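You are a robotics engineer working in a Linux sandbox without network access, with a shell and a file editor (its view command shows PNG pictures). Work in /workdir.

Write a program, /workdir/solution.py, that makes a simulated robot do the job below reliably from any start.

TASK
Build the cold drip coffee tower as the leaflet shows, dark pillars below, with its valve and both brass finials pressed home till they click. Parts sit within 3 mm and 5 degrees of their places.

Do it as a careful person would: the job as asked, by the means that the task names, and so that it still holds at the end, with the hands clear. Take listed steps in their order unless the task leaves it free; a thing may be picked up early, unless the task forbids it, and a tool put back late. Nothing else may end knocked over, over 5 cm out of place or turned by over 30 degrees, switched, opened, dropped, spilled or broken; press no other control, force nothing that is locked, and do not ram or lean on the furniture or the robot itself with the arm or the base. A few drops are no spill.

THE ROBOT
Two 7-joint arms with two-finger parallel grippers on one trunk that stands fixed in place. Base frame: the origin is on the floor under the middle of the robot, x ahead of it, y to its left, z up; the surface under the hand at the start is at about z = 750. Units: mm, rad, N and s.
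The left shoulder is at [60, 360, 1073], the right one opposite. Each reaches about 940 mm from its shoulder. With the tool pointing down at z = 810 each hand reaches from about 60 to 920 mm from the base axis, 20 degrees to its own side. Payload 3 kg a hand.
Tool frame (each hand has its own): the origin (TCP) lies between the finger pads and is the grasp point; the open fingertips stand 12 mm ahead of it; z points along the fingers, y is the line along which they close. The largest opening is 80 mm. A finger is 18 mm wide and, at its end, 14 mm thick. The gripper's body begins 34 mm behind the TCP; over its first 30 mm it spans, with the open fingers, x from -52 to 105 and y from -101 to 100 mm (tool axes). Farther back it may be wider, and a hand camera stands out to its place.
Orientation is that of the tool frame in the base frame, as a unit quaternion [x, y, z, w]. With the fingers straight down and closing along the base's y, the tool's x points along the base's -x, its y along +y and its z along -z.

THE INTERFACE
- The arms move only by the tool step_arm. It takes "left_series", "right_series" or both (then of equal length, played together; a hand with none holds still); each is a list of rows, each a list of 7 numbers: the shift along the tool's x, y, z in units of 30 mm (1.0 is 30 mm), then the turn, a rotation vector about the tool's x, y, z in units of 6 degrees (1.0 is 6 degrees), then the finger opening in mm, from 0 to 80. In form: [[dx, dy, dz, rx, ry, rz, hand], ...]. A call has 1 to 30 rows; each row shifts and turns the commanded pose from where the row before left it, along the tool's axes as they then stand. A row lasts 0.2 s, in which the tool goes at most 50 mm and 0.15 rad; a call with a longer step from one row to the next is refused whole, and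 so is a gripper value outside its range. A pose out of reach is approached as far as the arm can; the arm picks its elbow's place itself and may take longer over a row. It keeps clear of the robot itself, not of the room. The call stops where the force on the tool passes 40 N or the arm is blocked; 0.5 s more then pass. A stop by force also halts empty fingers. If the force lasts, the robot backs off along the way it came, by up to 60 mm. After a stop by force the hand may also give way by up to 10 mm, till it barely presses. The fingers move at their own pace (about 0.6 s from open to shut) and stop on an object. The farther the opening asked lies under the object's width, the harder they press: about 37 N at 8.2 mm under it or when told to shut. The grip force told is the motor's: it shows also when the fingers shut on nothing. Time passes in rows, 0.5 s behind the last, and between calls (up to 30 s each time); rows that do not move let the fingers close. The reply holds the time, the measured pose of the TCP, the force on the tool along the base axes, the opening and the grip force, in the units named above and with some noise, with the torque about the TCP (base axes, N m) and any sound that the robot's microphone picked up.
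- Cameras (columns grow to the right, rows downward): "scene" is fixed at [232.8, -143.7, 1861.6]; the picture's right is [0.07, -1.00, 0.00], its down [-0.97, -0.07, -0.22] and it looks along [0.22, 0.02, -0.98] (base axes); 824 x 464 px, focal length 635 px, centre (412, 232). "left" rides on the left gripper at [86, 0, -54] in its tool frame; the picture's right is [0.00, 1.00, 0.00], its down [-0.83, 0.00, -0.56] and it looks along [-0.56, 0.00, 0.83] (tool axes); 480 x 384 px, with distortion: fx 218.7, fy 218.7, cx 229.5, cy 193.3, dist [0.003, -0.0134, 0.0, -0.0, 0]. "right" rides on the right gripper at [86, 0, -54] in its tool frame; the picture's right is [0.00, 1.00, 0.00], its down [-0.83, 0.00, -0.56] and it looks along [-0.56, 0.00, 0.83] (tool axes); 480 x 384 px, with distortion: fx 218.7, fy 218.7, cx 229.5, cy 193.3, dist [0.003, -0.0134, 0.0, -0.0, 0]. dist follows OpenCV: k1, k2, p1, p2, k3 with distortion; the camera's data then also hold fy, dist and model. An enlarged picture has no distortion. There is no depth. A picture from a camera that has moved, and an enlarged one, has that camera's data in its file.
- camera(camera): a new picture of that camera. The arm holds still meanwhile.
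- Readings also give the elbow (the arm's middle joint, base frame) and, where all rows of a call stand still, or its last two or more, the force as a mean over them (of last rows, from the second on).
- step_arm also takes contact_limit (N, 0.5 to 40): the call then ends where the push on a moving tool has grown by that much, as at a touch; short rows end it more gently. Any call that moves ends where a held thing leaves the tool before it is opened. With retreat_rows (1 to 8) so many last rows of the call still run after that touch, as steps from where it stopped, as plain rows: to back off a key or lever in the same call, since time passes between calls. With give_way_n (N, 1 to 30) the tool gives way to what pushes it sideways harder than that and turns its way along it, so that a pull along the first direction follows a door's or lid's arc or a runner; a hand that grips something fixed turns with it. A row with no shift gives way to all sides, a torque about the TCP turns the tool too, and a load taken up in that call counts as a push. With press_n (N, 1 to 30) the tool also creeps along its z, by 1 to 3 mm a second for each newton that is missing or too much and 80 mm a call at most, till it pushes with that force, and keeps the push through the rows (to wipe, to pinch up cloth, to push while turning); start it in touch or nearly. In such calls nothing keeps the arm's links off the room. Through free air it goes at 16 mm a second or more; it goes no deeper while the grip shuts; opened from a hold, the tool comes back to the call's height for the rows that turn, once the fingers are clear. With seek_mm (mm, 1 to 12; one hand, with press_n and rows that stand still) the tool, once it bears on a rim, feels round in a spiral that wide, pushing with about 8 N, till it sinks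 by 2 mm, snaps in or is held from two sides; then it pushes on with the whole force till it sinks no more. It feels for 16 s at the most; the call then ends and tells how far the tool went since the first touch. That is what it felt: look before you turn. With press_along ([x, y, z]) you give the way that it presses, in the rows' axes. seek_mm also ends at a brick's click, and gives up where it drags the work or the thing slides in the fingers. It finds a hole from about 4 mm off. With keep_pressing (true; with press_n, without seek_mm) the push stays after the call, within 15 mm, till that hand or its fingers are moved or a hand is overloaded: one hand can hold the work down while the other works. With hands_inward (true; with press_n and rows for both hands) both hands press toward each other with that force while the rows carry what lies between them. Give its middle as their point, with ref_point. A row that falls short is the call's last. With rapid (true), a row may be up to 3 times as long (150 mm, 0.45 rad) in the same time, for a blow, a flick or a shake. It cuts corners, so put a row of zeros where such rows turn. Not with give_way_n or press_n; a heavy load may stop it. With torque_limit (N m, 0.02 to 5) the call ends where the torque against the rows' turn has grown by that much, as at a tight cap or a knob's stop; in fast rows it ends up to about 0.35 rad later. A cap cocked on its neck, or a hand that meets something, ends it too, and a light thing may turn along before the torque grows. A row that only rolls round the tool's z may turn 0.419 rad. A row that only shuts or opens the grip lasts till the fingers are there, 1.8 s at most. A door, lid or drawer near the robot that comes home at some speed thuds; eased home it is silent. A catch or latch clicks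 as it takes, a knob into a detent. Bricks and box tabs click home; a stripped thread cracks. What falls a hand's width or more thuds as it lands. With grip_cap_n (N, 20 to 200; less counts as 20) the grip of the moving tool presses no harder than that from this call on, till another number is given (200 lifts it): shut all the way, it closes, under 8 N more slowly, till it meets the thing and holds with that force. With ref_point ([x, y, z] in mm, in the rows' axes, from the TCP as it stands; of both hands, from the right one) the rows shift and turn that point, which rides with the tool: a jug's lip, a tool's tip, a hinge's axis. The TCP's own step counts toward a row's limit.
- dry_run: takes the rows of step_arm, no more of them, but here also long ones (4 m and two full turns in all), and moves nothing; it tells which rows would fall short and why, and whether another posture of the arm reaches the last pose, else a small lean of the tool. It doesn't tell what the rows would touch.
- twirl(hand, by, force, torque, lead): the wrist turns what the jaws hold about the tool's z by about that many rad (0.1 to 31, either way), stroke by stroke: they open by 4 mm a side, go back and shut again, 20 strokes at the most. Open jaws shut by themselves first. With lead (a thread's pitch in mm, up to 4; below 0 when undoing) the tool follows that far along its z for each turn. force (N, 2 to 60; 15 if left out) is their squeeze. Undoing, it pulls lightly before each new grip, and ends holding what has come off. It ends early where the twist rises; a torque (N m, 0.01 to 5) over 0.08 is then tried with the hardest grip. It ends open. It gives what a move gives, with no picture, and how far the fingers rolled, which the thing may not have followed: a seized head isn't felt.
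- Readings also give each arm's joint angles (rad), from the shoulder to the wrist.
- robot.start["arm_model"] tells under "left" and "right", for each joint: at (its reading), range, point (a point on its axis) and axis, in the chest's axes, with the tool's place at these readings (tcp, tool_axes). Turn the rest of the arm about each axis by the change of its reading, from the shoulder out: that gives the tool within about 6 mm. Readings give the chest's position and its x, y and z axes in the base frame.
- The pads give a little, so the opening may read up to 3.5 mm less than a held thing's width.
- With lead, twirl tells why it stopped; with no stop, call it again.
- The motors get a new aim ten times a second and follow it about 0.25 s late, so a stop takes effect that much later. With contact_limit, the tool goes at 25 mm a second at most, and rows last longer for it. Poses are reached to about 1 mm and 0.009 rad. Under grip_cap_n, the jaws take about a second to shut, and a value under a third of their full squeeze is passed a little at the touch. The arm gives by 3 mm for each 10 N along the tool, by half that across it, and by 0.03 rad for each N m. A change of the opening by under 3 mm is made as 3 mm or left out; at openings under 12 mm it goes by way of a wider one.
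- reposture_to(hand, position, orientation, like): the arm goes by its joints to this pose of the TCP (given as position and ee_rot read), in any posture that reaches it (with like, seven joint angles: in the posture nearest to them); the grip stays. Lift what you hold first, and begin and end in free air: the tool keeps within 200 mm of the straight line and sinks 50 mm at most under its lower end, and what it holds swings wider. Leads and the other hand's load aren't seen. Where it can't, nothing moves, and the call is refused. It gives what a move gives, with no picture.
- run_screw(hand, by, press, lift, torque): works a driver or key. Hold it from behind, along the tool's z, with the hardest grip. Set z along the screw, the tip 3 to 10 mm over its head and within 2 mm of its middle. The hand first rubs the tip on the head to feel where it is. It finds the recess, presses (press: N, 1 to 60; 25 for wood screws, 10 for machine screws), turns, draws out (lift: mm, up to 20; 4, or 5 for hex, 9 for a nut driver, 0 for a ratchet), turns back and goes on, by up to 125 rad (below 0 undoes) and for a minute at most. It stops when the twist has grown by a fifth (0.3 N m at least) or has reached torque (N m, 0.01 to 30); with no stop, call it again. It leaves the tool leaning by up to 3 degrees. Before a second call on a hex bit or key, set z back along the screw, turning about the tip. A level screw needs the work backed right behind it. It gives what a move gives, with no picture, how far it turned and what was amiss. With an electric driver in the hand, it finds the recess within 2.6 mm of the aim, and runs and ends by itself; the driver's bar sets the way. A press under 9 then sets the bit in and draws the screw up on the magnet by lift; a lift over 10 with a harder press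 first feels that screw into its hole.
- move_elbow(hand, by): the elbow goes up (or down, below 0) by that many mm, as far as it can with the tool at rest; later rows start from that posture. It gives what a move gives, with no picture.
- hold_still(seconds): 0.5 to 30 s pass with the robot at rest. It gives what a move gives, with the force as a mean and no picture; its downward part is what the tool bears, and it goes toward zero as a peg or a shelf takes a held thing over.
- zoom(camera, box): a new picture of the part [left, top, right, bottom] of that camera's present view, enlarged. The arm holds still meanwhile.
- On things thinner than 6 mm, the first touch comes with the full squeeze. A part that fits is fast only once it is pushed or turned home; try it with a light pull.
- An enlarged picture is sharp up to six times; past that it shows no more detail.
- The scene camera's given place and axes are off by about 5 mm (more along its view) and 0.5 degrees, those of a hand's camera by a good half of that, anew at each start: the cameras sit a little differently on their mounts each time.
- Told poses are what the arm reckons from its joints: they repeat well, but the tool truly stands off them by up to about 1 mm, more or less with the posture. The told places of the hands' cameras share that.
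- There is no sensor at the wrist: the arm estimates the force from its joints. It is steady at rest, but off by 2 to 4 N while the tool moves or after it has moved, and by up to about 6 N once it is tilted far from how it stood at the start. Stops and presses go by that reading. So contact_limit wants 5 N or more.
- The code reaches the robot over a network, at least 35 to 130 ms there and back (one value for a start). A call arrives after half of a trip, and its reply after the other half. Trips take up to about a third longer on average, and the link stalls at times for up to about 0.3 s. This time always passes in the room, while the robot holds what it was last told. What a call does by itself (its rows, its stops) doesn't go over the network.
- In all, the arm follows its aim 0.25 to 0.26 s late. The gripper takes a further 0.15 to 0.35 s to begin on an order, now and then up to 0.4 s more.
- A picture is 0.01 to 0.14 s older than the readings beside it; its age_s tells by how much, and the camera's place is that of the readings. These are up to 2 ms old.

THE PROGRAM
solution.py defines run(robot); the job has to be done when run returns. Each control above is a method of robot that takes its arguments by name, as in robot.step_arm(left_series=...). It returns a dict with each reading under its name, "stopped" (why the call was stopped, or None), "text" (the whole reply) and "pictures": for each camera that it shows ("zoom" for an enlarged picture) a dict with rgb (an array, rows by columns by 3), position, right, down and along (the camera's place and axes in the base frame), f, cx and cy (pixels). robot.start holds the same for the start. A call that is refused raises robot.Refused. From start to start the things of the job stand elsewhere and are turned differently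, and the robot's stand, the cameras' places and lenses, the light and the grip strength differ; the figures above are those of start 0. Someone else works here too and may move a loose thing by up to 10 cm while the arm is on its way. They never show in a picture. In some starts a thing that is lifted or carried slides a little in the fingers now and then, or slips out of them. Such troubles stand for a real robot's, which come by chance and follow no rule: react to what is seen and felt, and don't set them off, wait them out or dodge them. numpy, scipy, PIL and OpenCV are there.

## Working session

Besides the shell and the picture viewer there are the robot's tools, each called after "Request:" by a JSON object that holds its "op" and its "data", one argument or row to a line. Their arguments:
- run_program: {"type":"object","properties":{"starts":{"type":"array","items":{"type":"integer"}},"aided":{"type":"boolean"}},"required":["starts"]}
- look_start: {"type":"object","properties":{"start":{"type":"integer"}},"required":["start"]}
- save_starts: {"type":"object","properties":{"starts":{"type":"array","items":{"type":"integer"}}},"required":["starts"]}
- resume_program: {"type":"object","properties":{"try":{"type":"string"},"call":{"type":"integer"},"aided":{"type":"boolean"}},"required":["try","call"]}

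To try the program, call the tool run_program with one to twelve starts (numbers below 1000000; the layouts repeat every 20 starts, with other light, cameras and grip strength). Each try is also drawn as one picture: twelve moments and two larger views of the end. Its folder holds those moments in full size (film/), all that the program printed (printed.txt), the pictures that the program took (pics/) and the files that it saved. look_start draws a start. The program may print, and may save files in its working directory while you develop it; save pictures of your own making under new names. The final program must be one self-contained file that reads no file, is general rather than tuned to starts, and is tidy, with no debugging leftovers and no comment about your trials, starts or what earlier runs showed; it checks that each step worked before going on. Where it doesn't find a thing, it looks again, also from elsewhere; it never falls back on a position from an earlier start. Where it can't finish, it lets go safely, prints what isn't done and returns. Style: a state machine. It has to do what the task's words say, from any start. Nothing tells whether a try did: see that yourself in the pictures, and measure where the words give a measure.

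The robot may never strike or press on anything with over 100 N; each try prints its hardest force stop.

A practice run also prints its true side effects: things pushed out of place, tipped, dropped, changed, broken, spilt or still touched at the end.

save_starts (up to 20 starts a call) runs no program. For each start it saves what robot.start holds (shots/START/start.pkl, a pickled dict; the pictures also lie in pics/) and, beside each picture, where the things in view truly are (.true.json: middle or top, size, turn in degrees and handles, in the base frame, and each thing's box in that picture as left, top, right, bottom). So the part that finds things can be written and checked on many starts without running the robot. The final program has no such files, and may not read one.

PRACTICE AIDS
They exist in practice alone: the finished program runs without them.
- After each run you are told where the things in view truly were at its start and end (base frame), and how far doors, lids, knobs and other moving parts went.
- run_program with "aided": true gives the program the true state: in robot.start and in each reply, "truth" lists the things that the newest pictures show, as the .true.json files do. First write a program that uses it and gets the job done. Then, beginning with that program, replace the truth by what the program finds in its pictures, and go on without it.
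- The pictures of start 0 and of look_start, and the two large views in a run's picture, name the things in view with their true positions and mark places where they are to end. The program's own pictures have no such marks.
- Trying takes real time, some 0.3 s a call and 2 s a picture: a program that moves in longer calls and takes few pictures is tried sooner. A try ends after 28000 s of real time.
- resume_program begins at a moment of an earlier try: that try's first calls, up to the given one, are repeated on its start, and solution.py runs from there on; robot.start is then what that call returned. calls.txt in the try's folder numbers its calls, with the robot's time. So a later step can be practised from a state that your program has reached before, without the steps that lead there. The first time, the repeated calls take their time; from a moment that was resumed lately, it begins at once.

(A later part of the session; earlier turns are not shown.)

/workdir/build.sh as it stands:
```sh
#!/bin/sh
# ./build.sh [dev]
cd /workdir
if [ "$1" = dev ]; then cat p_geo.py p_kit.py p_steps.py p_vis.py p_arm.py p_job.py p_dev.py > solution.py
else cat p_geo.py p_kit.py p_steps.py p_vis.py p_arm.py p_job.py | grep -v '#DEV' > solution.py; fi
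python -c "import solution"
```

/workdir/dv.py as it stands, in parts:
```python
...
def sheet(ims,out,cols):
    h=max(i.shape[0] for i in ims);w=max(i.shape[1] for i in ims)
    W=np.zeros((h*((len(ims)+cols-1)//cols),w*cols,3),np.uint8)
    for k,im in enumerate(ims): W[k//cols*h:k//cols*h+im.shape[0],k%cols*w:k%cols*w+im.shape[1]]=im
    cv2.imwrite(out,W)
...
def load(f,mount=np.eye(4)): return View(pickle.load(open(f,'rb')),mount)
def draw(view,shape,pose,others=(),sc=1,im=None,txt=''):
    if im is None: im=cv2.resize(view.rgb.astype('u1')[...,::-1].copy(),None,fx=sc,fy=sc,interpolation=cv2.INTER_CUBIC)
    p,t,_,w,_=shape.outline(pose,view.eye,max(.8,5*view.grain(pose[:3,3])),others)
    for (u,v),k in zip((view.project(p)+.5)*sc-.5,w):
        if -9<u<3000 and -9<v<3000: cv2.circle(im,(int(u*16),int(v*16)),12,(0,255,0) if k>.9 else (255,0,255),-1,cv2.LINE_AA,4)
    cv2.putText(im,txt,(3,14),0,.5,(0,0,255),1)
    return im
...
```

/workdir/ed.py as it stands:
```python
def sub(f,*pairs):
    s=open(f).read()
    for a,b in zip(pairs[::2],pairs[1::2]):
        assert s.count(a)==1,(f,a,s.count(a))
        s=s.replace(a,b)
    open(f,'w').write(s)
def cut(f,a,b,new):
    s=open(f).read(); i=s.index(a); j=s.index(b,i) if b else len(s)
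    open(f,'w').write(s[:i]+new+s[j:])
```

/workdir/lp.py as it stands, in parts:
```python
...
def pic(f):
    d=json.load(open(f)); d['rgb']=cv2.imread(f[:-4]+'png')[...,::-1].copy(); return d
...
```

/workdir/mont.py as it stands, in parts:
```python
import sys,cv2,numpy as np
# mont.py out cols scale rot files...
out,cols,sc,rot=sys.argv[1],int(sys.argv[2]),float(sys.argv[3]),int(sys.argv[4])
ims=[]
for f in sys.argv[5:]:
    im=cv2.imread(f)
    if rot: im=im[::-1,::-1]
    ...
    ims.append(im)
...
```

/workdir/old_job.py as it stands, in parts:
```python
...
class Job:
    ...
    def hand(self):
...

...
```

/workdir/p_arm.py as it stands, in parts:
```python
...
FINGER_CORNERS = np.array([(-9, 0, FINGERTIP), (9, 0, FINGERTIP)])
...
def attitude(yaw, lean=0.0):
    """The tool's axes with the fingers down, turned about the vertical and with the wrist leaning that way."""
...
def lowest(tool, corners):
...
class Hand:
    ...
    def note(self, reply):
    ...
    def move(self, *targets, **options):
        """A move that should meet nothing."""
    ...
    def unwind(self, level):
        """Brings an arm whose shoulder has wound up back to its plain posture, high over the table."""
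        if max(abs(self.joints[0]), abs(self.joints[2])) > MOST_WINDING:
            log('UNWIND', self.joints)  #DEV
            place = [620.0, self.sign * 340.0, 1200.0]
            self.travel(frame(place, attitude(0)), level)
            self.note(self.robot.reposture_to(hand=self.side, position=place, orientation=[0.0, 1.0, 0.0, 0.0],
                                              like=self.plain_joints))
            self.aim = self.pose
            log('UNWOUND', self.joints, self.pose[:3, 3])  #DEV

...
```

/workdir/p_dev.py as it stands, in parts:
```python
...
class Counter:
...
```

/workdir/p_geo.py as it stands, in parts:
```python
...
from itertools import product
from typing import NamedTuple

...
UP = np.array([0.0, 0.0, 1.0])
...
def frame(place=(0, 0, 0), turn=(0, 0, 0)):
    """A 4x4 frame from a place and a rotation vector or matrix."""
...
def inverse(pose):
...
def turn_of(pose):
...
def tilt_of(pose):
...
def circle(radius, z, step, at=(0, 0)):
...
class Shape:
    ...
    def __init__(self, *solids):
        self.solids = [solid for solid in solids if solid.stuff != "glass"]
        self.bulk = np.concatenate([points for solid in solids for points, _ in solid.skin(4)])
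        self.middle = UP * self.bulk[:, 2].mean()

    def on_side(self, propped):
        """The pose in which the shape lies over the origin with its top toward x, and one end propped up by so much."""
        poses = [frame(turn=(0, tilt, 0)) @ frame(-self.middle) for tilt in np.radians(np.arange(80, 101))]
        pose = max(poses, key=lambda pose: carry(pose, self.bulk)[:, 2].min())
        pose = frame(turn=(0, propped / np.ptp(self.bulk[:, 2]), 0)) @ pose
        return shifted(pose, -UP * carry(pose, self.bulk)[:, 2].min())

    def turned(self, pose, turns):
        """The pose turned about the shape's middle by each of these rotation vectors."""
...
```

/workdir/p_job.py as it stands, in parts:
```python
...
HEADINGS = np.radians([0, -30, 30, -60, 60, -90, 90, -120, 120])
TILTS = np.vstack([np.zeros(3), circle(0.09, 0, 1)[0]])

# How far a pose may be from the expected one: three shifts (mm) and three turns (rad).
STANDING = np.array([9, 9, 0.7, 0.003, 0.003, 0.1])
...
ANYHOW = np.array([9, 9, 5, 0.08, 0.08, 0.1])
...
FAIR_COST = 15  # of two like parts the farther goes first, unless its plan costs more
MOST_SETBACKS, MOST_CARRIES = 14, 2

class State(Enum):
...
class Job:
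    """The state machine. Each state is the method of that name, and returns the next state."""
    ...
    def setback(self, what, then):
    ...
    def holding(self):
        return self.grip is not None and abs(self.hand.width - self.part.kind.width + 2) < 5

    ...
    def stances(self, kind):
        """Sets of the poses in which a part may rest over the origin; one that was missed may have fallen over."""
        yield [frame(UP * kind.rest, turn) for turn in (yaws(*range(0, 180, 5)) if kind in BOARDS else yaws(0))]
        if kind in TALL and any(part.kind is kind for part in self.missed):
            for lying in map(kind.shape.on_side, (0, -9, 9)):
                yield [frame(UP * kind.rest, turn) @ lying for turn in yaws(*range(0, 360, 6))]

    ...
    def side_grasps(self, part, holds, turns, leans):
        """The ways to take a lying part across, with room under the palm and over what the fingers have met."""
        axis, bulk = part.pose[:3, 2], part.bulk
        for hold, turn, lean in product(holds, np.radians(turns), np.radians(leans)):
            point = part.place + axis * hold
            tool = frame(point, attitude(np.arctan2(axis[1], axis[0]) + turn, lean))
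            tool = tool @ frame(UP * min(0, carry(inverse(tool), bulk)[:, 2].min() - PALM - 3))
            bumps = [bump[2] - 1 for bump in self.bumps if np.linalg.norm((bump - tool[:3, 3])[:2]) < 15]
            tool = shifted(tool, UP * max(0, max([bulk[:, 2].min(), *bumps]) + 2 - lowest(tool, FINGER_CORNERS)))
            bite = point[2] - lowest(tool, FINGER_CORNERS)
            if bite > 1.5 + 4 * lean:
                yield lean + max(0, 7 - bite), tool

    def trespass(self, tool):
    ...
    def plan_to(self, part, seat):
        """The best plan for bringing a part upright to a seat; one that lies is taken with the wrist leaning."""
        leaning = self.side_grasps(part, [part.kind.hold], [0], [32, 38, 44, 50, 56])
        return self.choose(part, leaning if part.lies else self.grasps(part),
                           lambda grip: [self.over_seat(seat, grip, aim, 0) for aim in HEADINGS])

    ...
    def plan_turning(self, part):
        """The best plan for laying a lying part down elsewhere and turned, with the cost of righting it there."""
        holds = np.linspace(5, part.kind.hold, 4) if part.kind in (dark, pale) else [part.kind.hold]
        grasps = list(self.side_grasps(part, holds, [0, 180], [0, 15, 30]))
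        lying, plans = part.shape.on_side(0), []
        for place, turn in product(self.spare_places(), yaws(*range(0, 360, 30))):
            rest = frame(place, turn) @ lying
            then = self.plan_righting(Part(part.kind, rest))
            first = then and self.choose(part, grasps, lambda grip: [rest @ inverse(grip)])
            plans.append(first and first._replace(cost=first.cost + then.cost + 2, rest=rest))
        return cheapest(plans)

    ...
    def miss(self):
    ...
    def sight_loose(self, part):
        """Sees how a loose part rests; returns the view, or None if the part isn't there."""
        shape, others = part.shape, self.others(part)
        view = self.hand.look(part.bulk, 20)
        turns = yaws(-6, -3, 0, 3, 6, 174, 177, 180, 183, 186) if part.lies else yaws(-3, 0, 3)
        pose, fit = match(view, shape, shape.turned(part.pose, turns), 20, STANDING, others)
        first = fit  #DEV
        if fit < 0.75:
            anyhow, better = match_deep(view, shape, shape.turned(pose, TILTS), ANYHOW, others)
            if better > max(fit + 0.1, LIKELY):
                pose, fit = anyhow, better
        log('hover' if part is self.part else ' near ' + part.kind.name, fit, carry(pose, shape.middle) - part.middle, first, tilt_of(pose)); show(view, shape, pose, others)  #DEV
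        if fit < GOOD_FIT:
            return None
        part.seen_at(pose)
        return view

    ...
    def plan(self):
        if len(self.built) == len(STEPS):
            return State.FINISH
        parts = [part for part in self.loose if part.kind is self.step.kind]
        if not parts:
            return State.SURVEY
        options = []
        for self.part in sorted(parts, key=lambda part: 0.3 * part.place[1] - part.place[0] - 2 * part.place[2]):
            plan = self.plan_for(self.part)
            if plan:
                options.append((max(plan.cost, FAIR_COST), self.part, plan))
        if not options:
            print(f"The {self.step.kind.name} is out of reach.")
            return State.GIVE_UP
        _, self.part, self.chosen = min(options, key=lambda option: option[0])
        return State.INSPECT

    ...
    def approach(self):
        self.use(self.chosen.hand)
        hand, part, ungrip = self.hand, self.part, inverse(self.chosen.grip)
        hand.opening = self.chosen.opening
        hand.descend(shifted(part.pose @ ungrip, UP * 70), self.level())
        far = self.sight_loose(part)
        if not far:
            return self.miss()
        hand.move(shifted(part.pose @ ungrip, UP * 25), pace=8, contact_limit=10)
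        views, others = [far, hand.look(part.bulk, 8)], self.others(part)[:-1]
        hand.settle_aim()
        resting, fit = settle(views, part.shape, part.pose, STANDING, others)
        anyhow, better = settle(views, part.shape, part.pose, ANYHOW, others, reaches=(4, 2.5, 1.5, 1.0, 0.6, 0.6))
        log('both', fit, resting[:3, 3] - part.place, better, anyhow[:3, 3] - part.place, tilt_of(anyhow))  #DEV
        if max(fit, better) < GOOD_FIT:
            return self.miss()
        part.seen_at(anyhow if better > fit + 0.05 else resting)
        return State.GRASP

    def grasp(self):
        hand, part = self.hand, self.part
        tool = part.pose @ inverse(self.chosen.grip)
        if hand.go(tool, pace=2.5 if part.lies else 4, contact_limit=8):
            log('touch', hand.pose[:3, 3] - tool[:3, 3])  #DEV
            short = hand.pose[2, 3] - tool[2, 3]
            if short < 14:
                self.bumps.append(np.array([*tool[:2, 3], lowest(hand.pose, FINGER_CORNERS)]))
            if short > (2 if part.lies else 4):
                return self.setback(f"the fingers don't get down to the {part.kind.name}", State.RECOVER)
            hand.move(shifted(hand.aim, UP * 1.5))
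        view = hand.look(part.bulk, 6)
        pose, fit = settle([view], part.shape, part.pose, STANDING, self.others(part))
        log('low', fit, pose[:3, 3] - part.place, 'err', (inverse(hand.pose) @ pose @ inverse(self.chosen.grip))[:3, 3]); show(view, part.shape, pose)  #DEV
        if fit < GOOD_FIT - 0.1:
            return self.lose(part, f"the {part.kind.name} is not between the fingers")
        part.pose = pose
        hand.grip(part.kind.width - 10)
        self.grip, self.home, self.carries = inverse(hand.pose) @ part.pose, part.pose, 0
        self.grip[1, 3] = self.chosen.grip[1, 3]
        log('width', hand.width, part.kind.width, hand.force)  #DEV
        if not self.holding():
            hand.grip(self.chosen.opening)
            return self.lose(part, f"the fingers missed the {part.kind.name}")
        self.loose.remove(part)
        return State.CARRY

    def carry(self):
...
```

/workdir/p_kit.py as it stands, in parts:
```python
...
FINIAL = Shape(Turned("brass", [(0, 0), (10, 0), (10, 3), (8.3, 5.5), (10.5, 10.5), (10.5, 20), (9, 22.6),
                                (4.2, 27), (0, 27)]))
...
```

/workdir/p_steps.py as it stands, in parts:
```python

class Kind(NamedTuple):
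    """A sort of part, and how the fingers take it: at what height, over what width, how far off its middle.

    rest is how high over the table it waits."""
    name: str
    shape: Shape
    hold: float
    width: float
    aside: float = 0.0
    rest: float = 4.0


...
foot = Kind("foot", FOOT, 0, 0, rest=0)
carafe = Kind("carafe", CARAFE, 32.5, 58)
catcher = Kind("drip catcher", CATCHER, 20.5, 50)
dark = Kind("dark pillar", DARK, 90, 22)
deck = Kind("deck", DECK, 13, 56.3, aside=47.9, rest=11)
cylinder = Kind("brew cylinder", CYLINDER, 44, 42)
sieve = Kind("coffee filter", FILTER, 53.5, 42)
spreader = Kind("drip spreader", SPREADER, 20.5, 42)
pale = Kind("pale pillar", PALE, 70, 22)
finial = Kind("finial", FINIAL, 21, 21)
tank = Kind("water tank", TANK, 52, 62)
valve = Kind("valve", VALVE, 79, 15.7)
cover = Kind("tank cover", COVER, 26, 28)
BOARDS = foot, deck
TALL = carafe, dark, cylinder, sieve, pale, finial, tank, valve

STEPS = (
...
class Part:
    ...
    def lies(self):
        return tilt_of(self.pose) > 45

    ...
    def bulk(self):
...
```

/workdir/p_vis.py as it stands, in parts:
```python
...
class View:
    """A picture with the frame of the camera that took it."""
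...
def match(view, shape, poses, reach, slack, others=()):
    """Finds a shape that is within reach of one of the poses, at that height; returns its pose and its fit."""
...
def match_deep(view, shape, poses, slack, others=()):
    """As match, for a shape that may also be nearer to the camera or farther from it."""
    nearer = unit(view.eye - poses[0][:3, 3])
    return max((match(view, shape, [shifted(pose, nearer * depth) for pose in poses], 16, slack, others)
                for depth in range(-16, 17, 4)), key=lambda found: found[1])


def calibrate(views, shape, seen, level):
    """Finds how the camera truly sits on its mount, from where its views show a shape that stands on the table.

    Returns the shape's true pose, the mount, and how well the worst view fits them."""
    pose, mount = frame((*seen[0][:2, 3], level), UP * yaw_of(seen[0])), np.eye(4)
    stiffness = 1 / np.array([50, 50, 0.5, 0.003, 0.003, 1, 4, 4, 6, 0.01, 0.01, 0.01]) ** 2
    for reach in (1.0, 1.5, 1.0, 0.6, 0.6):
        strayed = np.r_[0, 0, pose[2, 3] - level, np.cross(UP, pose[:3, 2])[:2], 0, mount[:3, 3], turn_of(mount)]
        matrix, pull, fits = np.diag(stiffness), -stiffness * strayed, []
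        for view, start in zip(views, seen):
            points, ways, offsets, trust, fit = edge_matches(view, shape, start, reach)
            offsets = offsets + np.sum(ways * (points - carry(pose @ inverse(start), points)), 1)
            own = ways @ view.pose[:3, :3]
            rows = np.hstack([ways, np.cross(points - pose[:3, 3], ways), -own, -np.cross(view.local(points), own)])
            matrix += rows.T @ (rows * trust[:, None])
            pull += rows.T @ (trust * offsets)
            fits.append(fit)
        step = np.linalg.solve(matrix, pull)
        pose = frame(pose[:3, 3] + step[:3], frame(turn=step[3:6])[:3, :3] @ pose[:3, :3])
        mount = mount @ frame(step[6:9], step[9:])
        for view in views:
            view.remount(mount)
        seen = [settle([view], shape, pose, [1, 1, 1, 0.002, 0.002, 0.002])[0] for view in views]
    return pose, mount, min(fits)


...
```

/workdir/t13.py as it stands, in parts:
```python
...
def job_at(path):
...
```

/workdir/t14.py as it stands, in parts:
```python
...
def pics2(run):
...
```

View /workdir/v/m2.png

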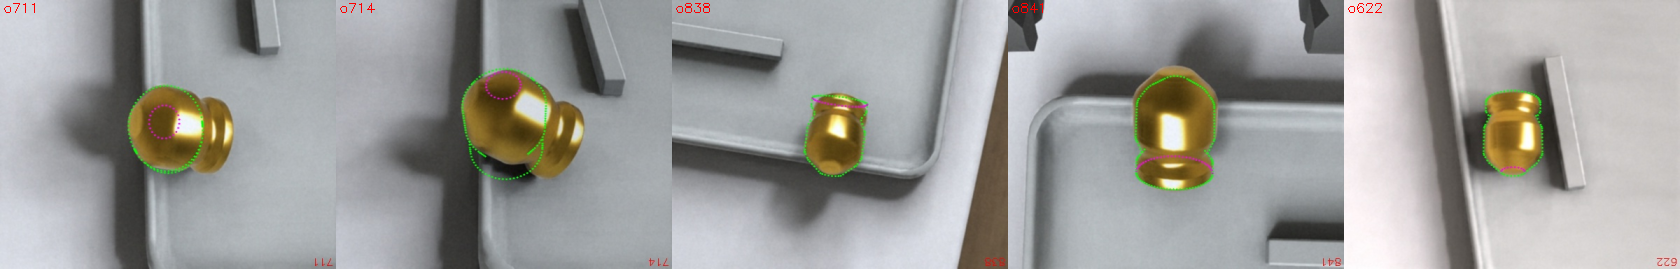

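```bash
cd /workdir; python - <<'E'
from ed import *
sub('p_kit.py','''    rest is how high over the table it waits."""''','''    A part that can fall over has a side_hold, for when it lies. rest is how high over the table it waits."""''',
'''    aside: float = 0.0
''','''    side_hold: float = None
    aside: float = 0.0
''') if 'class Kind' in open('p_kit.py').read() else sub('p_steps.py','''    rest is how high over the table it waits."""''','''    A part that can fall over has a side_hold, for when it lies. rest is how high over the table it waits."""''',
'''    aside: float = 0.0
''','''    side_hold: float = None
    aside: float = 0.0
''')
sub('p_steps.py','CARAFE, 32.5, 58)','CARAFE, 32.5, 58, 32.5)','DARK, 90, 22)','DARK, 90, 22, 82)','CYLINDER, 44, 42)','CYLINDER, 44, 42, 44)',
'FILTER, 53.5, 42)','FILTER, 53.5, 42, 47)','PALE, 70, 22)','PALE, 70, 22, 63)','FINIAL, 21, 21)','FINIAL, 21, 21, 18.5)','TANK, 52, 62)','TANK, 52, 62, 48)','VALVE, 79, 15.7)','VALVE, 79, 15.7, 77)',
'TALL = carafe, dark, cylinder, sieve, pale, finial, tank, valve\n','',
'return tilt_of(self.pose) > 45','return tilt_of(self.pose) > 25')
sub('p_geo.py','''        self.middle = UP * self.bulk[:, 2].mean()
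''','''        self.middle, self.length = UP * self.bulk[:, 2].mean(), np.ptp(self.bulk, axis=0).max()
''','propped / np.ptp(self.bulk[:, 2])','propped / self.length')
sub('p_vis.py','''def calibrate(views''','''def match_tilted(view, shape, pose, slack, others=()):
    """As match_deep, for a shape that may also be tilted. It is swayed, by so many mm, while that helps."""
    fit = 0.0
    for sway in (8, 16, 16, 8):
        tilts = np.vstack([np.zeros(3), circle(sway / shape.length, 0, 1)[0]])
        swayed, better = match_deep(view, shape, shape.turned(pose, tilts), slack, others)
        if better > fit:
            pose, fit = swayed, better
        if fit > 0.85:
            break
    return pose, fit


def calibrate(views''')
sub('p_job.py','TILTS = np.vstack([np.zeros(3), circle(0.09, 0, 1)[0]])\n','',
'match_deep(view, shape, shape.turned(pose, TILTS), ANYHOW, others)','match_tilted(view, shape, pose, ANYHOW, others)',
'if kind in TALL and any(','if kind.side_hold and any(',
'MOST_SETBACKS, MOST_CARRIES = 14, 2','MOST_SETBACKS, MOST_CARRIES = 20, 2',
'abs(self.hand.width - self.part.kind.width + 2) < 5','self.hand.width > self.hand.opening + 3',
'''        leaning = self.side_grasps(part, [part.kind.hold], [0], [32, 38, 44, 50, 56])
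''','''        leans = tilt_of(part.pose) - np.array([58, 52, 46, 40, 34, 22, 10])
        leaning = self.side_grasps(part, [part.kind.side_hold], [0], leans[(-12 < leans) & (leans < 57)])
''',
'''        holds = np.linspace(5, part.kind.hold, 4) if part.kind in (dark, pale) else [part.kind.hold]
        grasps = list(self.side_grasps(part, holds, [0, 180], [0, 15, 30]))
''','''        holds, turns = [part.kind.side_hold], [0, 180]
        if part.kind in (dark, pale):
            holds = np.linspace(5, part.kind.side_hold + 4, 4)
        elif part.kind is finial:
            holds, turns = [FINIAL.length / 2], [0, 90, 180, 270]
        grasps = list(self.side_grasps(part, holds, turns, [0, 15, 30]))
''',
'''            bumps = [bump[2] - 1 for bump in self.bumps if np.linalg.norm((bump - tool[:3, 3])[:2]) < 15]
''','''            bumps = [lowest(bump, FINGER_CORNERS) - 1 for bump in self.bumps
                     if np.linalg.norm((bump - tool)[:2, 3]) < 15 and abs(bump[:3, 1] @ tool[:3, 1]) > 0.9]
''',
'''            if bite > 1.5 + 4 * lean:
                yield lean + max(0, 7 - bite), tool
''','''            if bite > 1.5 + 4 * abs(lean):
                yield abs(lean) + max(0, 7 - bite), tool
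''',
'''self.bumps.append(np.array([*tool[:2, 3], lowest(hand.pose, FINGER_CORNERS)]))''','''self.bumps.append(hand.pose)''')
E
rm -f hook.py; ./build.sh dev; cat > t15.py <<'E'
from t14 import *
import time
run='runs/031_start52'; P=pics2(run); ims=[]
for st,n in ((709,711),(709,714),(836,838),(836,841),(759,761)):
    d=pickle.load(open(f'{run}/st{st}.pkl','rb')); j=job_at(f'{run}/st{st}.pkl'); p=[p for p in j.loose if p.kind is finial][0]
    v=View(pic(P[n]),d['hands'][0][2]); t=time.time()
    pose,fit=match(v,FINIAL,[p.pose],20,STANDING)
    q,f=match_tilted(v,FINIAL,pose,ANYHOW); print(n,round(fit,2),round(f,2),round(tilt_of(q)),carry(q,FINIAL.middle),round(time.time()-t)); ims.append(draw(v,FINIAL,q))
sheet(ims,5,sc=.7)
E
python t15.py
```

```text
711 0.58 0.76 19 [503.57 391.11 774.99] 12
714 0.51 0.96 53 [506.73 389.32 768.01] 6
838 0.52 0.77 128 [505.5  387.14 764.41] 12
841 0.42 0.62 100 [504.76 396.27 767.94] 12
761 0.45 0.9 52 [504.74 387.96 764.87] 11
```

```bash
cd /workdir; python - <<'E'
from ed import *
cut('p_vis.py','def match_tilted','def calibrate(views','''def match_tilted(view, shape, pose, slack, others=()):
    """As match_deep, for a shape that may also be tilted."""
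    def swayed(start, by):
        return [start, *shape.turned(start, circle(by, 0, 9)[0] / shape.length)]

    found = [match(view, shape, swayed(pose, by), 16, slack, others) for by in range(8, 49, 8)]
    found.append(match_deep(view, shape, swayed(pose, 8), slack, others))
    best = max(found, key=itemgetter(1))
    return max(best, match_deep(view, shape, swayed(best[0], 5), slack, others), key=itemgetter(1))


''')
sub('p_vis.py','key=lambda found: found[1])','key=itemgetter(1))')
sub('p_geo.py','from typing import','from operator import itemgetter\nfrom typing import')
sub('p_job.py','''min(options, key=lambda option: option[0])''','''min(options, key=itemgetter(0))''',
'''        if not far:
            return self.miss()
''','''        if not far:
            return self.miss()
        if np.linalg.norm(turn_of(part.pose @ ungrip @ inverse(self.chosen.tool))) > 0.2:
            return self.setback(f"the {part.kind.name} does not rest as it seemed to", State.RECOVER)
''')
E
./build.sh dev; python t15.py
```

```text
711 0.58 0.98 55 [506.78 389.25 763.99] 9
714 0.51 0.96 54 [506.89 389.29 767.85] 8
838 0.52 0.8 166 [505.1  391.35 772.69] 8
841 0.42 0.77 167 [505.44 395.56 764.01] 8
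761 0.45 0.81 23 [504.81 390.15 767.45] 8
```

```bash
cd /workdir; python - <<'E'
from ed import *
sub('p_vis.py','circle(by, 0, 9)[0] / shape.length','circle(by, 0, max(9, by / 3))[0] / shape.length','for by in range(8, 49, 8)]','for by in range(8, 81, 8)]')
sub('p_arm.py','place = [620.0, self.sign * 340.0, 1200.0]','place = [540.0, self.sign * 340.0, 1200.0]')
E
./build.sh dev; python t15.py
cat > hook.py <<'E'
def run(robot):
    j = Job(Counter(robot)); h = j.hands[0]; r = h.robot
    for x, like in ((620, [2.2, .3, -2.2, 2, 0, 1.3, 0]), (540, [2.2, .3, -2.2, 2, 0, 1.3, 0]), (540, [-2.4, .5, 2.3, 2, 0, 1.3, 0]), (480, [-2.4, .5, 2.3, 2, 0, 1.3, 0])):
        try:
            h.note(r.reposture_to(hand='left', position=[600., 250., 1150.], orientation=[0., 1., 0., 0.], like=like)); h.aim = h.pose
            print('wound', h.joints)
            h.move(frame((x, 340, 1200), attitude(0))); print('moved', h.joints)
            a = r.reposture_to(hand='left', position=[float(x), 340., 1200.], orientation=[0., 1., 0., 0.], like=h.plain_joints); h.note(a); h.aim = h.pose
            print('unwound', h.joints, a['stopped'])
        except r.Refused as e: print('refused', e)
E
```

```text
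711 0.58 0.97 56 [506.66 389.24 764.33] 10
714 0.51 0.97 55 [506.93 389.28 767.81] 10
838 0.52 0.98 57 [505.59 388.2  760.04] 10
841 0.42 0.96 55 [505.39 389.75 766.54] 10
761 0.45 0.97 56 [504.22 387.2  761.18] 9
```

Request:
{"op": "run_program", "data": {
  "starts": [42],
  "aided": true
}}

```text
start 42: the program ran to its end; ended at 38 s after 12 calls; force stops 0; side effects: none; picture: runs/032_start42/film.png
truly, at the start (base frame, mm): drip tower foot middle [649.0, -49.0, 766.0], turned 2.0 degrees; tower deck middle [599.0, 406.0, 766.0], turned -89.0 degrees; tower deck middle [515.0, 404.0, 766.0], turned -89.0 degrees; long dark pillar middle [606.0, 290.0, 812.0], turned -89.0 degrees; long dark pillar middle [607.0, 226.0, 812.0], turned -89.0 degrees; short pale pillar middle [540.0, 288.0, 802.0], turned -89.0 degrees; short pale pillar middle [541.0, 224.0, 802.0], turned -89.0 degrees; white drip spreader middle [467.0, 227.0, 762.0], turned -89.0 degrees; glass carafe middle [590.0, -199.0, 786.0], turned -88.0 degrees; black drip catcher middle [486.0, -202.0, 762.0], turned -88.0 degrees; glass brew cylinder middle [593.0, -299.0, 782.0], turned -88.0 degrees; steel coffee filter middle [489.0, -302.0, 778.0], turned -88.0 degrees; glass water tank middle [595.0, -403.0, 785.0], turned -88.0 degrees; wooden tank cover middle [491.0, -406.0, 765.0], turned -88.0 degrees; brass finial middle [448.0, 452.0, 767.0], turned -89.0 degrees; brass finial middle [449.0, 390.0, 767.0], turned -89.0 degrees
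truly, at the end (base frame, mm): drip tower foot middle [649.0, -49.0, 766.0], turned 2.0 degrees; tower deck middle [599.0, 406.0, 766.0], turned -89.0 degrees; tower deck middle [515.0, 404.0, 766.0], turned -89.0 degrees; long dark pillar middle [606.0, 290.0, 812.0], turned -89.0 degrees; long dark pillar middle [607.0, 226.0, 812.0], turned -89.0 degrees; short pale pillar middle [540.0, 288.0, 802.0], turned -89.0 degrees; short pale pillar middle [541.0, 224.0, 802.0], turned -89.0 degrees; white drip spreader middle [467.0, 227.0, 762.0], turned -89.0 degrees; glass carafe middle [590.0, -199.0, 786.0], turned -88.0 degrees; black drip catcher middle [486.0, -202.0, 762.0], turned -88.0 degrees; glass brew cylinder middle [593.0, -299.0, 782.0], turned -88.0 degrees; steel coffee filter middle [489.0, -302.0, 778.0], turned -88.0 degrees; glass water tank middle [595.0, -403.0, 785.0], turned -88.0 degrees; wooden tank cover middle [491.0, -406.0, 765.0], turned -88.0 degrees; brass finial middle [448.0, 452.0, 767.0], turned -89.0 degrees; brass finial middle [449.0, 390.0, 767.0], turned -89.0 degrees
wound [2.075, 0.099, -1.915, 1.901, 0.094, 1.278, 0.127]
moved [1.951, 0.038, -1.939, 1.752, 0.038, 1.398, 0.009]
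unwound [1.562, 0.0, -1.527, 1.735, 0.0, 1.415, 0.038] None
wound [2.1, 0.093, -1.937, 1.902, 0.089, 1.276, 0.134]
moved [2.162, 0.424, -2.293, 2.009, 0.319, 1.428, -0.227]
unwound [0.047, -0.253, -0.005, 2.014, 0.002, 1.384, 0.042] None
wound [-2.086, 0.044, 2.3, 1.899, -0.033, 1.279, 0.229]
moved [-2.25, 0.374, 2.423, 2.028, -0.248, 1.393, 0.241]
unwound [0.021, -0.257, 0.019, 2.021, 0.002, 1.377, 0.037] None
wound [-2.044, 0.052, 2.262, 1.904, -0.044, 1.271, 0.232]
moved [-2.21, 0.609, 2.466, 2.178, -0.37, 1.466, 0.389]
unwound [0.051, -0.44, -0.005, 2.189, 0.003, 1.393, 0.045] None
```

```bash
cd /workdir; cp hook_drop.py hook.py; ./build.sh dev; cp p_*.py bak/
```

```text
(no output)
```

Request:
{"op": "run_program", "data": {
  "starts": [43,42,52,47],
  "aided": true
}}

```text
start 43: the program ran to its end; ended at 1682 s after 792 calls; force stops 0; side effects: none; picture: runs/033_start43/film.png
truly, at the start (base frame, mm): drip tower foot middle [500.0, -45.0, 766.0], turned -90.0 degrees; tower deck middle [456.0, 304.0, 766.0], turned -89.0 degrees; tower deck middle [372.0, 303.0, 766.0], turned -89.0 degrees; long dark pillar middle [461.0, 188.0, 812.0], turned -89.0 degrees; long dark pillar middle [462.0, 124.0, 812.0], turned -89.0 degrees; short pale pillar middle [395.0, 188.0, 802.0], turned -89.0 degrees; short pale pillar middle [396.0, 124.0, 802.0], turned -89.0 degrees; white drip spreader middle [322.0, 127.0, 762.0], turned -89.0 degrees; glass carafe middle [440.0, -236.0, 786.0], turned -92.0 degrees; glass brew cylinder middle [436.0, -336.0, 782.0], turned -92.0 degrees; glass water tank middle [433.0, -440.0, 785.0], turned -92.0 degrees; brass finial middle [305.0, 353.0, 767.0], turned -89.0 degrees; brass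 finial middle [306.0, 291.0, 767.0], turned -89.0 degrees; brass drip valve middle [321.0, 191.0, 797.0], turned -89.0 degrees; green ice cream ball middle [631.0, -288.0, 779.0], turned -50.0 degrees; blue ice cream ball middle [613.0, -320.0, 779.0], turned -10.0 degrees
truly, at the end (base frame, mm): drip tower foot middle [500.0, -45.0, 766.0], turned -90.0 degrees; tower deck middle [500.0, -45.0, 863.0], turned -90.0 degrees; tower deck middle [500.0, -45.0, 945.0], turned -90.0 degrees; long dark pillar middle [500.0, 17.0, 824.0], turned -87.0 degrees; long dark pillar middle [500.0, -107.0, 824.0], turned -107.0 degrees; short pale pillar middle [500.0, -107.0, 916.0], turned 156.0 degrees; short pale pillar middle [500.0, 17.0, 916.0], turned -60.0 degrees; white drip spreader middle [500.0, -45.0, 920.0], turned -132.0 degrees; glass carafe middle [500.0, -45.0, 798.0], turned -89.0 degrees; black drip catcher middle [499.0, -45.0, 831.0], turned -125.0 degrees; glass brew cylinder middle [501.0, -45.0, 882.0], turned -92.0 degrees; steel coffee filter middle [501.0, -45.0, 894.0], turned -90.0 degrees; glass water tank middle [500.0, -45.0, 967.0], turned -89.0 degrees; wooden tank cover middle [329.0, -436.0, 765.0], turned -92.0 degrees; brass finial middle [500.0, -107.0, 963.0], turned 25.0 degrees; brass finial middle [500.0, 17.0, 963.0], turned -44.0 degrees
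Step 4: test drop.
Step 11: test drop.
Step 11: a move was stopped (stopped in row 13 (right hand): the held thing left the tool; the commanded pose is now the measured one).
Step 11: the pale pillar slipped out of the fingers.
Step 14: the finial is not where it was.
Step 14: test drop.
Step 16: test drop.
The valve is not to be found.
Not done: valve, tank cover.

start 42: the program ran to its end; ended at 947 s after 503 calls; force stops 0; side effects: none; picture: runs/033_start42/film.png
truly, at the start (base frame, mm): drip tower foot middle [649.0, -49.0, 766.0], turned 2.0 degrees; tower deck middle [599.0, 406.0, 766.0], turned -89.0 degrees; tower deck middle [515.0, 404.0, 766.0], turned -89.0 degrees; long dark pillar middle [606.0, 290.0, 812.0], turned -89.0 degrees; long dark pillar middle [607.0, 226.0, 812.0], turned -89.0 degrees; short pale pillar middle [540.0, 288.0, 802.0], turned -89.0 degrees; short pale pillar middle [541.0, 224.0, 802.0], turned -89.0 degrees; white drip spreader middle [467.0, 227.0, 762.0], turned -89.0 degrees; glass carafe middle [590.0, -199.0, 786.0], turned -88.0 degrees; black drip catcher middle [486.0, -202.0, 762.0], turned -88.0 degrees; glass brew cylinder middle [593.0, -299.0, 782.0], turned -88.0 degrees; steel coffee filter middle [489.0, -302.0, 778.0], turned -88.0 degrees; glass water tank middle [595.0, -403.0, 785.0], turned -88.0 degrees; wooden tank cover middle [491.0, -406.0, 765.0], turned -88.0 degrees; brass finial middle [448.0, 452.0, 767.0], turned -89.0 degrees; brass finial middle [449.0, 390.0, 767.0], turned -89.0 degrees
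truly, at the end (base frame, mm): drip tower foot middle [649.0, -49.0, 766.0], turned 2.0 degrees; tower deck middle [649.0, -49.0, 863.0], turned -178.0 degrees; tower deck middle [650.0, -49.0, 945.0], turned -179.0 degrees; long dark pillar middle [587.0, -51.0, 824.0], turned -84.0 degrees; long dark pillar middle [711.0, -47.0, 824.0], turned -62.0 degrees; short pale pillar middle [711.0, -47.0, 916.0], turned -89.0 degrees; short pale pillar middle [587.0, -51.0, 916.0], turned 66.0 degrees; white drip spreader middle [650.0, -48.0, 920.0], turned -134.0 degrees; glass carafe middle [650.0, -49.0, 798.0], turned -92.0 degrees; black drip catcher middle [650.0, -48.0, 831.0], turned -62.0 degrees; glass brew cylinder middle [649.0, -49.0, 882.0], turned -85.0 degrees; steel coffee filter middle [650.0, -48.0, 894.0], turned -84.0 degrees; glass water tank middle [595.0, -403.0, 785.0], turned -88.0 degrees; wooden tank cover middle [491.0, -406.0, 765.0], turned -88.0 degrees; brass finial middle [494.0, 470.0, 764.0], turned -87.0 degrees; brass finial middle [711.0, -47.0, 964.0], turned -63.0 degrees
Step 5: a move was stopped (stopped in row 4 (left hand): the held thing left the tool; the commanded pose is now the measured one).
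Step 5: the dark pillar slipped out of the fingers.
Step 10: test drop.
Step 14: test drop.
Step 14: the fingers don't get down to the finial.
Step 14: the fingers don't get down to the finial.
The finial is out of reach.
Not done: finial, water tank, valve, tank cover.

start 52: the program ran to its end; ended at 1686 s after 680 calls; force stops 0; side effects: none; picture: runs/033_start52/film.png
truly, at the start (base frame, mm): drip tower foot middle [711.0, -49.0, 766.0], turned -104.0 degrees; tower deck middle [644.0, 325.0, 766.0], turned -87.0 degrees; tower deck middle [560.0, 320.0, 766.0], turned -87.0 degrees; long dark pillar middle [654.0, 209.0, 812.0], turned -87.0 degrees; long dark pillar middle [658.0, 145.0, 812.0], turned -87.0 degrees; short pale pillar middle [588.0, 205.0, 802.0], turned -87.0 degrees; short pale pillar middle [592.0, 142.0, 802.0], turned -87.0 degrees; white drip spreader middle [518.0, 141.0, 762.0], turned -87.0 degrees; glass carafe middle [635.0, -235.0, 786.0], turned -91.0 degrees; black drip catcher middle [531.0, -233.0, 762.0], turned -91.0 degrees; glass brew cylinder middle [634.0, -335.0, 782.0], turned -91.0 degrees; steel coffee filter middle [530.0, -333.0, 778.0], turned -91.0 degrees; glass water tank middle [632.0, -439.0, 785.0], turned -91.0 degrees; wooden tank cover middle [528.0, -437.0, 765.0], turned -91.0 degrees; brass finial middle [491.0, 366.0, 767.0], turned -87.0 degrees; brass finial middle [495.0, 304.0, 767.0], turned -87.0 degrees
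truly, at the end (base frame, mm): drip tower foot middle [711.0, -49.0, 766.0], turned -104.0 degrees; tower deck middle [711.0, -49.0, 863.0], turned -104.0 degrees; tower deck middle [711.0, -49.0, 945.0], turned -103.0 degrees; long dark pillar middle [726.0, 11.0, 824.0], turned -88.0 degrees; long dark pillar middle [696.0, -109.0, 824.0], turned -25.0 degrees; short pale pillar middle [696.0, -110.0, 916.0], turned 158.0 degrees; short pale pillar middle [726.0, 12.0, 916.0], turned -58.0 degrees; white drip spreader middle [710.0, -50.0, 920.0], turned -132.0 degrees; glass carafe middle [711.0, -49.0, 798.0], turned -88.0 degrees; black drip catcher middle [711.0, -49.0, 831.0], turned -124.0 degrees; glass brew cylinder middle [711.0, -49.0, 882.0], turned -88.0 degrees; steel coffee filter middle [711.0, -49.0, 894.0], turned -95.0 degrees; glass water tank middle [632.0, -439.0, 785.0], turned -91.0 degrees; wooden tank cover middle [528.0, -437.0, 765.0], turned -91.0 degrees; brass finial middle [520.0, 378.0, 764.0], turned -115.0 degrees; brass finial middle [726.0, 12.0, 964.0], turned -68.0 degrees
Step 4: test drop.
Step 4: a move was stopped (stopped in row 1 (left hand): the held thing left the tool; the commanded pose is now the measured one).
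Step 4: the dark pillar slipped out of the fingers.
Step 5: the fingers don't get down to the dark pillar.
Step 5: the fingers don't get down to the dark pillar.
Step 5: the fingers don't get down to the dark pillar.
Step 5: a move was stopped (stopped in row 5 (left hand): the force on the tool changed by as much as was asked; the commanded pose now lies on the row's line, as far along as the tool got).
Step 5: a move was stopped (the arm fell short).
Step 5: a move was stopped (stopped in row 6 (left hand): the force on the tool changed by as much as was asked; the commanded pose now lies on the row's line, as far along as the tool got).
Step 5: a move was stopped (stopped in row 6 (left hand): the force on the tool changed by as much as was asked; the commanded pose now lies on the row's line, as far along as the tool got).
Step 5: a move was stopped (the arm fell short).
Step 5: a move was stopped (the arm fell short).
Step 5: a move was stopped (the arm fell short).
Step 5: a move was stopped (stopped in row 5 (left hand): the force on the tool changed by as much as was asked; the commanded pose now lies on the row's line, as far along as the tool got).
Step 11: test drop.
Step 11: the fingers don't get down to the pale pillar.
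Step 11: a move was stopped (stopped in row 10 (right hand): the held thing left the tool; the commanded pose is now the measured one).
Step 11: the pale pillar slipped out of the fingers.
Step 14: test drop.
Step 14: the fingers don't get down to the finial.
Step 14: the fingers don't get down to the finial.
The finial is out of reach.
Not done: finial, water tank, valve, tank cover.

start 47: the program ran to its end; ended at 1246 s after 589 calls; force stops 0; side effects: none; picture: runs/033_start47/film.png
truly, at the start (base frame, mm): drip tower foot middle [600.0, 55.0, 766.0], turned -90.0 degrees; tower deck middle [551.0, 410.0, 766.0], turned -88.0 degrees; tower deck middle [467.0, 407.0, 766.0], turned -88.0 degrees; long dark pillar middle [559.0, 295.0, 812.0], turned -88.0 degrees; long dark pillar middle [562.0, 231.0, 812.0], turned -88.0 degrees; short pale pillar middle [493.0, 292.0, 802.0], turned -88.0 degrees; short pale pillar middle [496.0, 228.0, 802.0], turned -88.0 degrees; white drip spreader middle [422.0, 229.0, 762.0], turned -88.0 degrees; glass carafe middle [542.0, -153.0, 786.0], turned -93.0 degrees; black drip catcher middle [438.0, -147.0, 762.0], turned -93.0 degrees; glass brew cylinder middle [536.0, -253.0, 782.0], turned -93.0 degrees; steel coffee filter middle [432.0, -247.0, 778.0], turned -93.0 degrees; glass water tank middle [530.0, -357.0, 785.0], turned -93.0 degrees; wooden tank cover middle [426.0, -351.0, 765.0], turned -93.0 degrees; brass finial middle [399.0, 455.0, 767.0], turned -88.0 degrees; brass finial middle [402.0, 393.0, 767.0], turned -88.0 degrees
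truly, at the end (base frame, mm): drip tower foot middle [600.0, 55.0, 766.0], turned -90.0 degrees; tower deck middle [600.0, 54.0, 863.0], turned -90.0 degrees; tower deck middle [601.0, 55.0, 945.0], turned -90.0 degrees; long dark pillar middle [600.0, -7.0, 824.0], turned -66.0 degrees; long dark pillar middle [600.0, 117.0, 824.0], turned -60.0 degrees; short pale pillar middle [600.0, -8.0, 916.0], turned -90.0 degrees; short pale pillar middle [600.0, 116.0, 916.0], turned 111.0 degrees; white drip spreader middle [602.0, 55.0, 920.0], turned -133.0 degrees; glass carafe middle [600.0, 55.0, 798.0], turned -93.0 degrees; black drip catcher middle [600.0, 55.0, 831.0], turned -120.0 degrees; glass brew cylinder middle [601.0, 55.0, 882.0], turned -94.0 degrees; steel coffee filter middle [601.0, 55.0, 894.0], turned -97.0 degrees; glass water tank middle [530.0, -357.0, 785.0], turned -93.0 degrees; wooden tank cover middle [426.0, -351.0, 765.0], turned -93.0 degrees; brass finial middle [407.0, 456.0, 764.0], turned -101.0 degrees; brass finial middle [600.0, 116.0, 964.0], turned -60.0 degrees
Step 5: test drop.
Step 10: test drop.
Step 10: the fingers don't get down to the pale pillar.
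Step 14: test drop.
Step 14: the fingers don't get down to the finial.
Step 14: the fingers don't get down to the finial.
The finial is out of reach.
Not done: finial, water tank, valve, tank cover.
```

```bash
cd /workdir; for s in 42 52 47; do echo $s; awk '/HOOK drop finial/{p=1} p' runs/033_start$s/log.txt | grep -E "==|touch|both|found" | sed 's/  */ /g' | cut -c1-110; done; grep -A3 "HOOK drop valve" runs/033_start43/log.txt | cut -c1-100; python mont.py v/m2.png 6 0.6 1 $(for s in 42 52 47; do ls runs/033_start$s/o*.jpg | tail -2; done)
```

```text
42
[484] found finial 0.82 [510.38 468.6 763.84]
[486] == finial left -6.12 88.02 -0.00 cost 3.93 [468.16 42.19 764. ]
[491] both 0.94 [-0.09 -0.06 0.02] 0.94 [-0.13 -0.06 0.01] 87.75
[492] touch [ 1.14 -0.3 6.78]
[495] == finial left 84.24 88.00 -30.00 cost 4.12 [470.76 43.7 764. ]
[500] both 0.95 [-0.05 -0.26 0.36] 0.96 [-0.14 -0. -0.01] 86.47
[501] touch [-1.02 -0.13 7.51]
52
[661] found finial 0.93 [507.55 384.12 763.84]
[663] == finial left -23.32 58.00 -0.00 cost 1.07 [ 690.63 -108.19 969.03]
[668] both 0.93 [ 0.04 0.05 -0.07] 0.94 [ 0.07 0.05 -0.57] 86.06
[669] touch [ 0.53 -0.32 7.99]
[672] == finial left -113.70 87.82 -0.00 cost 4.38 [531.66 -73.95 764. ]
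[677] both 0.95 [0.2 0.51 0.85] 0.96 [0.2 0.3 0.58] 86.71
[678] touch [ 1.09 -0.42 6.4 ]
47
[570] found finial 0.94 [393.88 457.15 763.84]
[572] == finial left -10.12 58.00 0.00 cost 0.52 [594.6 -8.42 969.28]
[577] both 0.83 [ 0.02 0.11 -0.37] 0.89 [ 0.18 0.05 -1.44] 85.03
[578] touch [ 0.97 -0.31 7.64]
[581] == finial left 79.87 85.06 -0.00 cost 3.10 [418.96 67.5 763.53]
[586] both 0.93 [-0.09 -0.79 1.42] 0.94 [-0.33 -1.31 2.2 ] 86.78
[587] touch [0.15 0.91 7.64]
[660] HOOK drop valve [353.8 198.2 847.5]
[661]    TEXT heard: thud [[353.8, 198.2, 847.5]]
[662]    TEXT heard: thud, thud [[353.8, 198.2, 847.5]]
[663] SETBACK test drop
```

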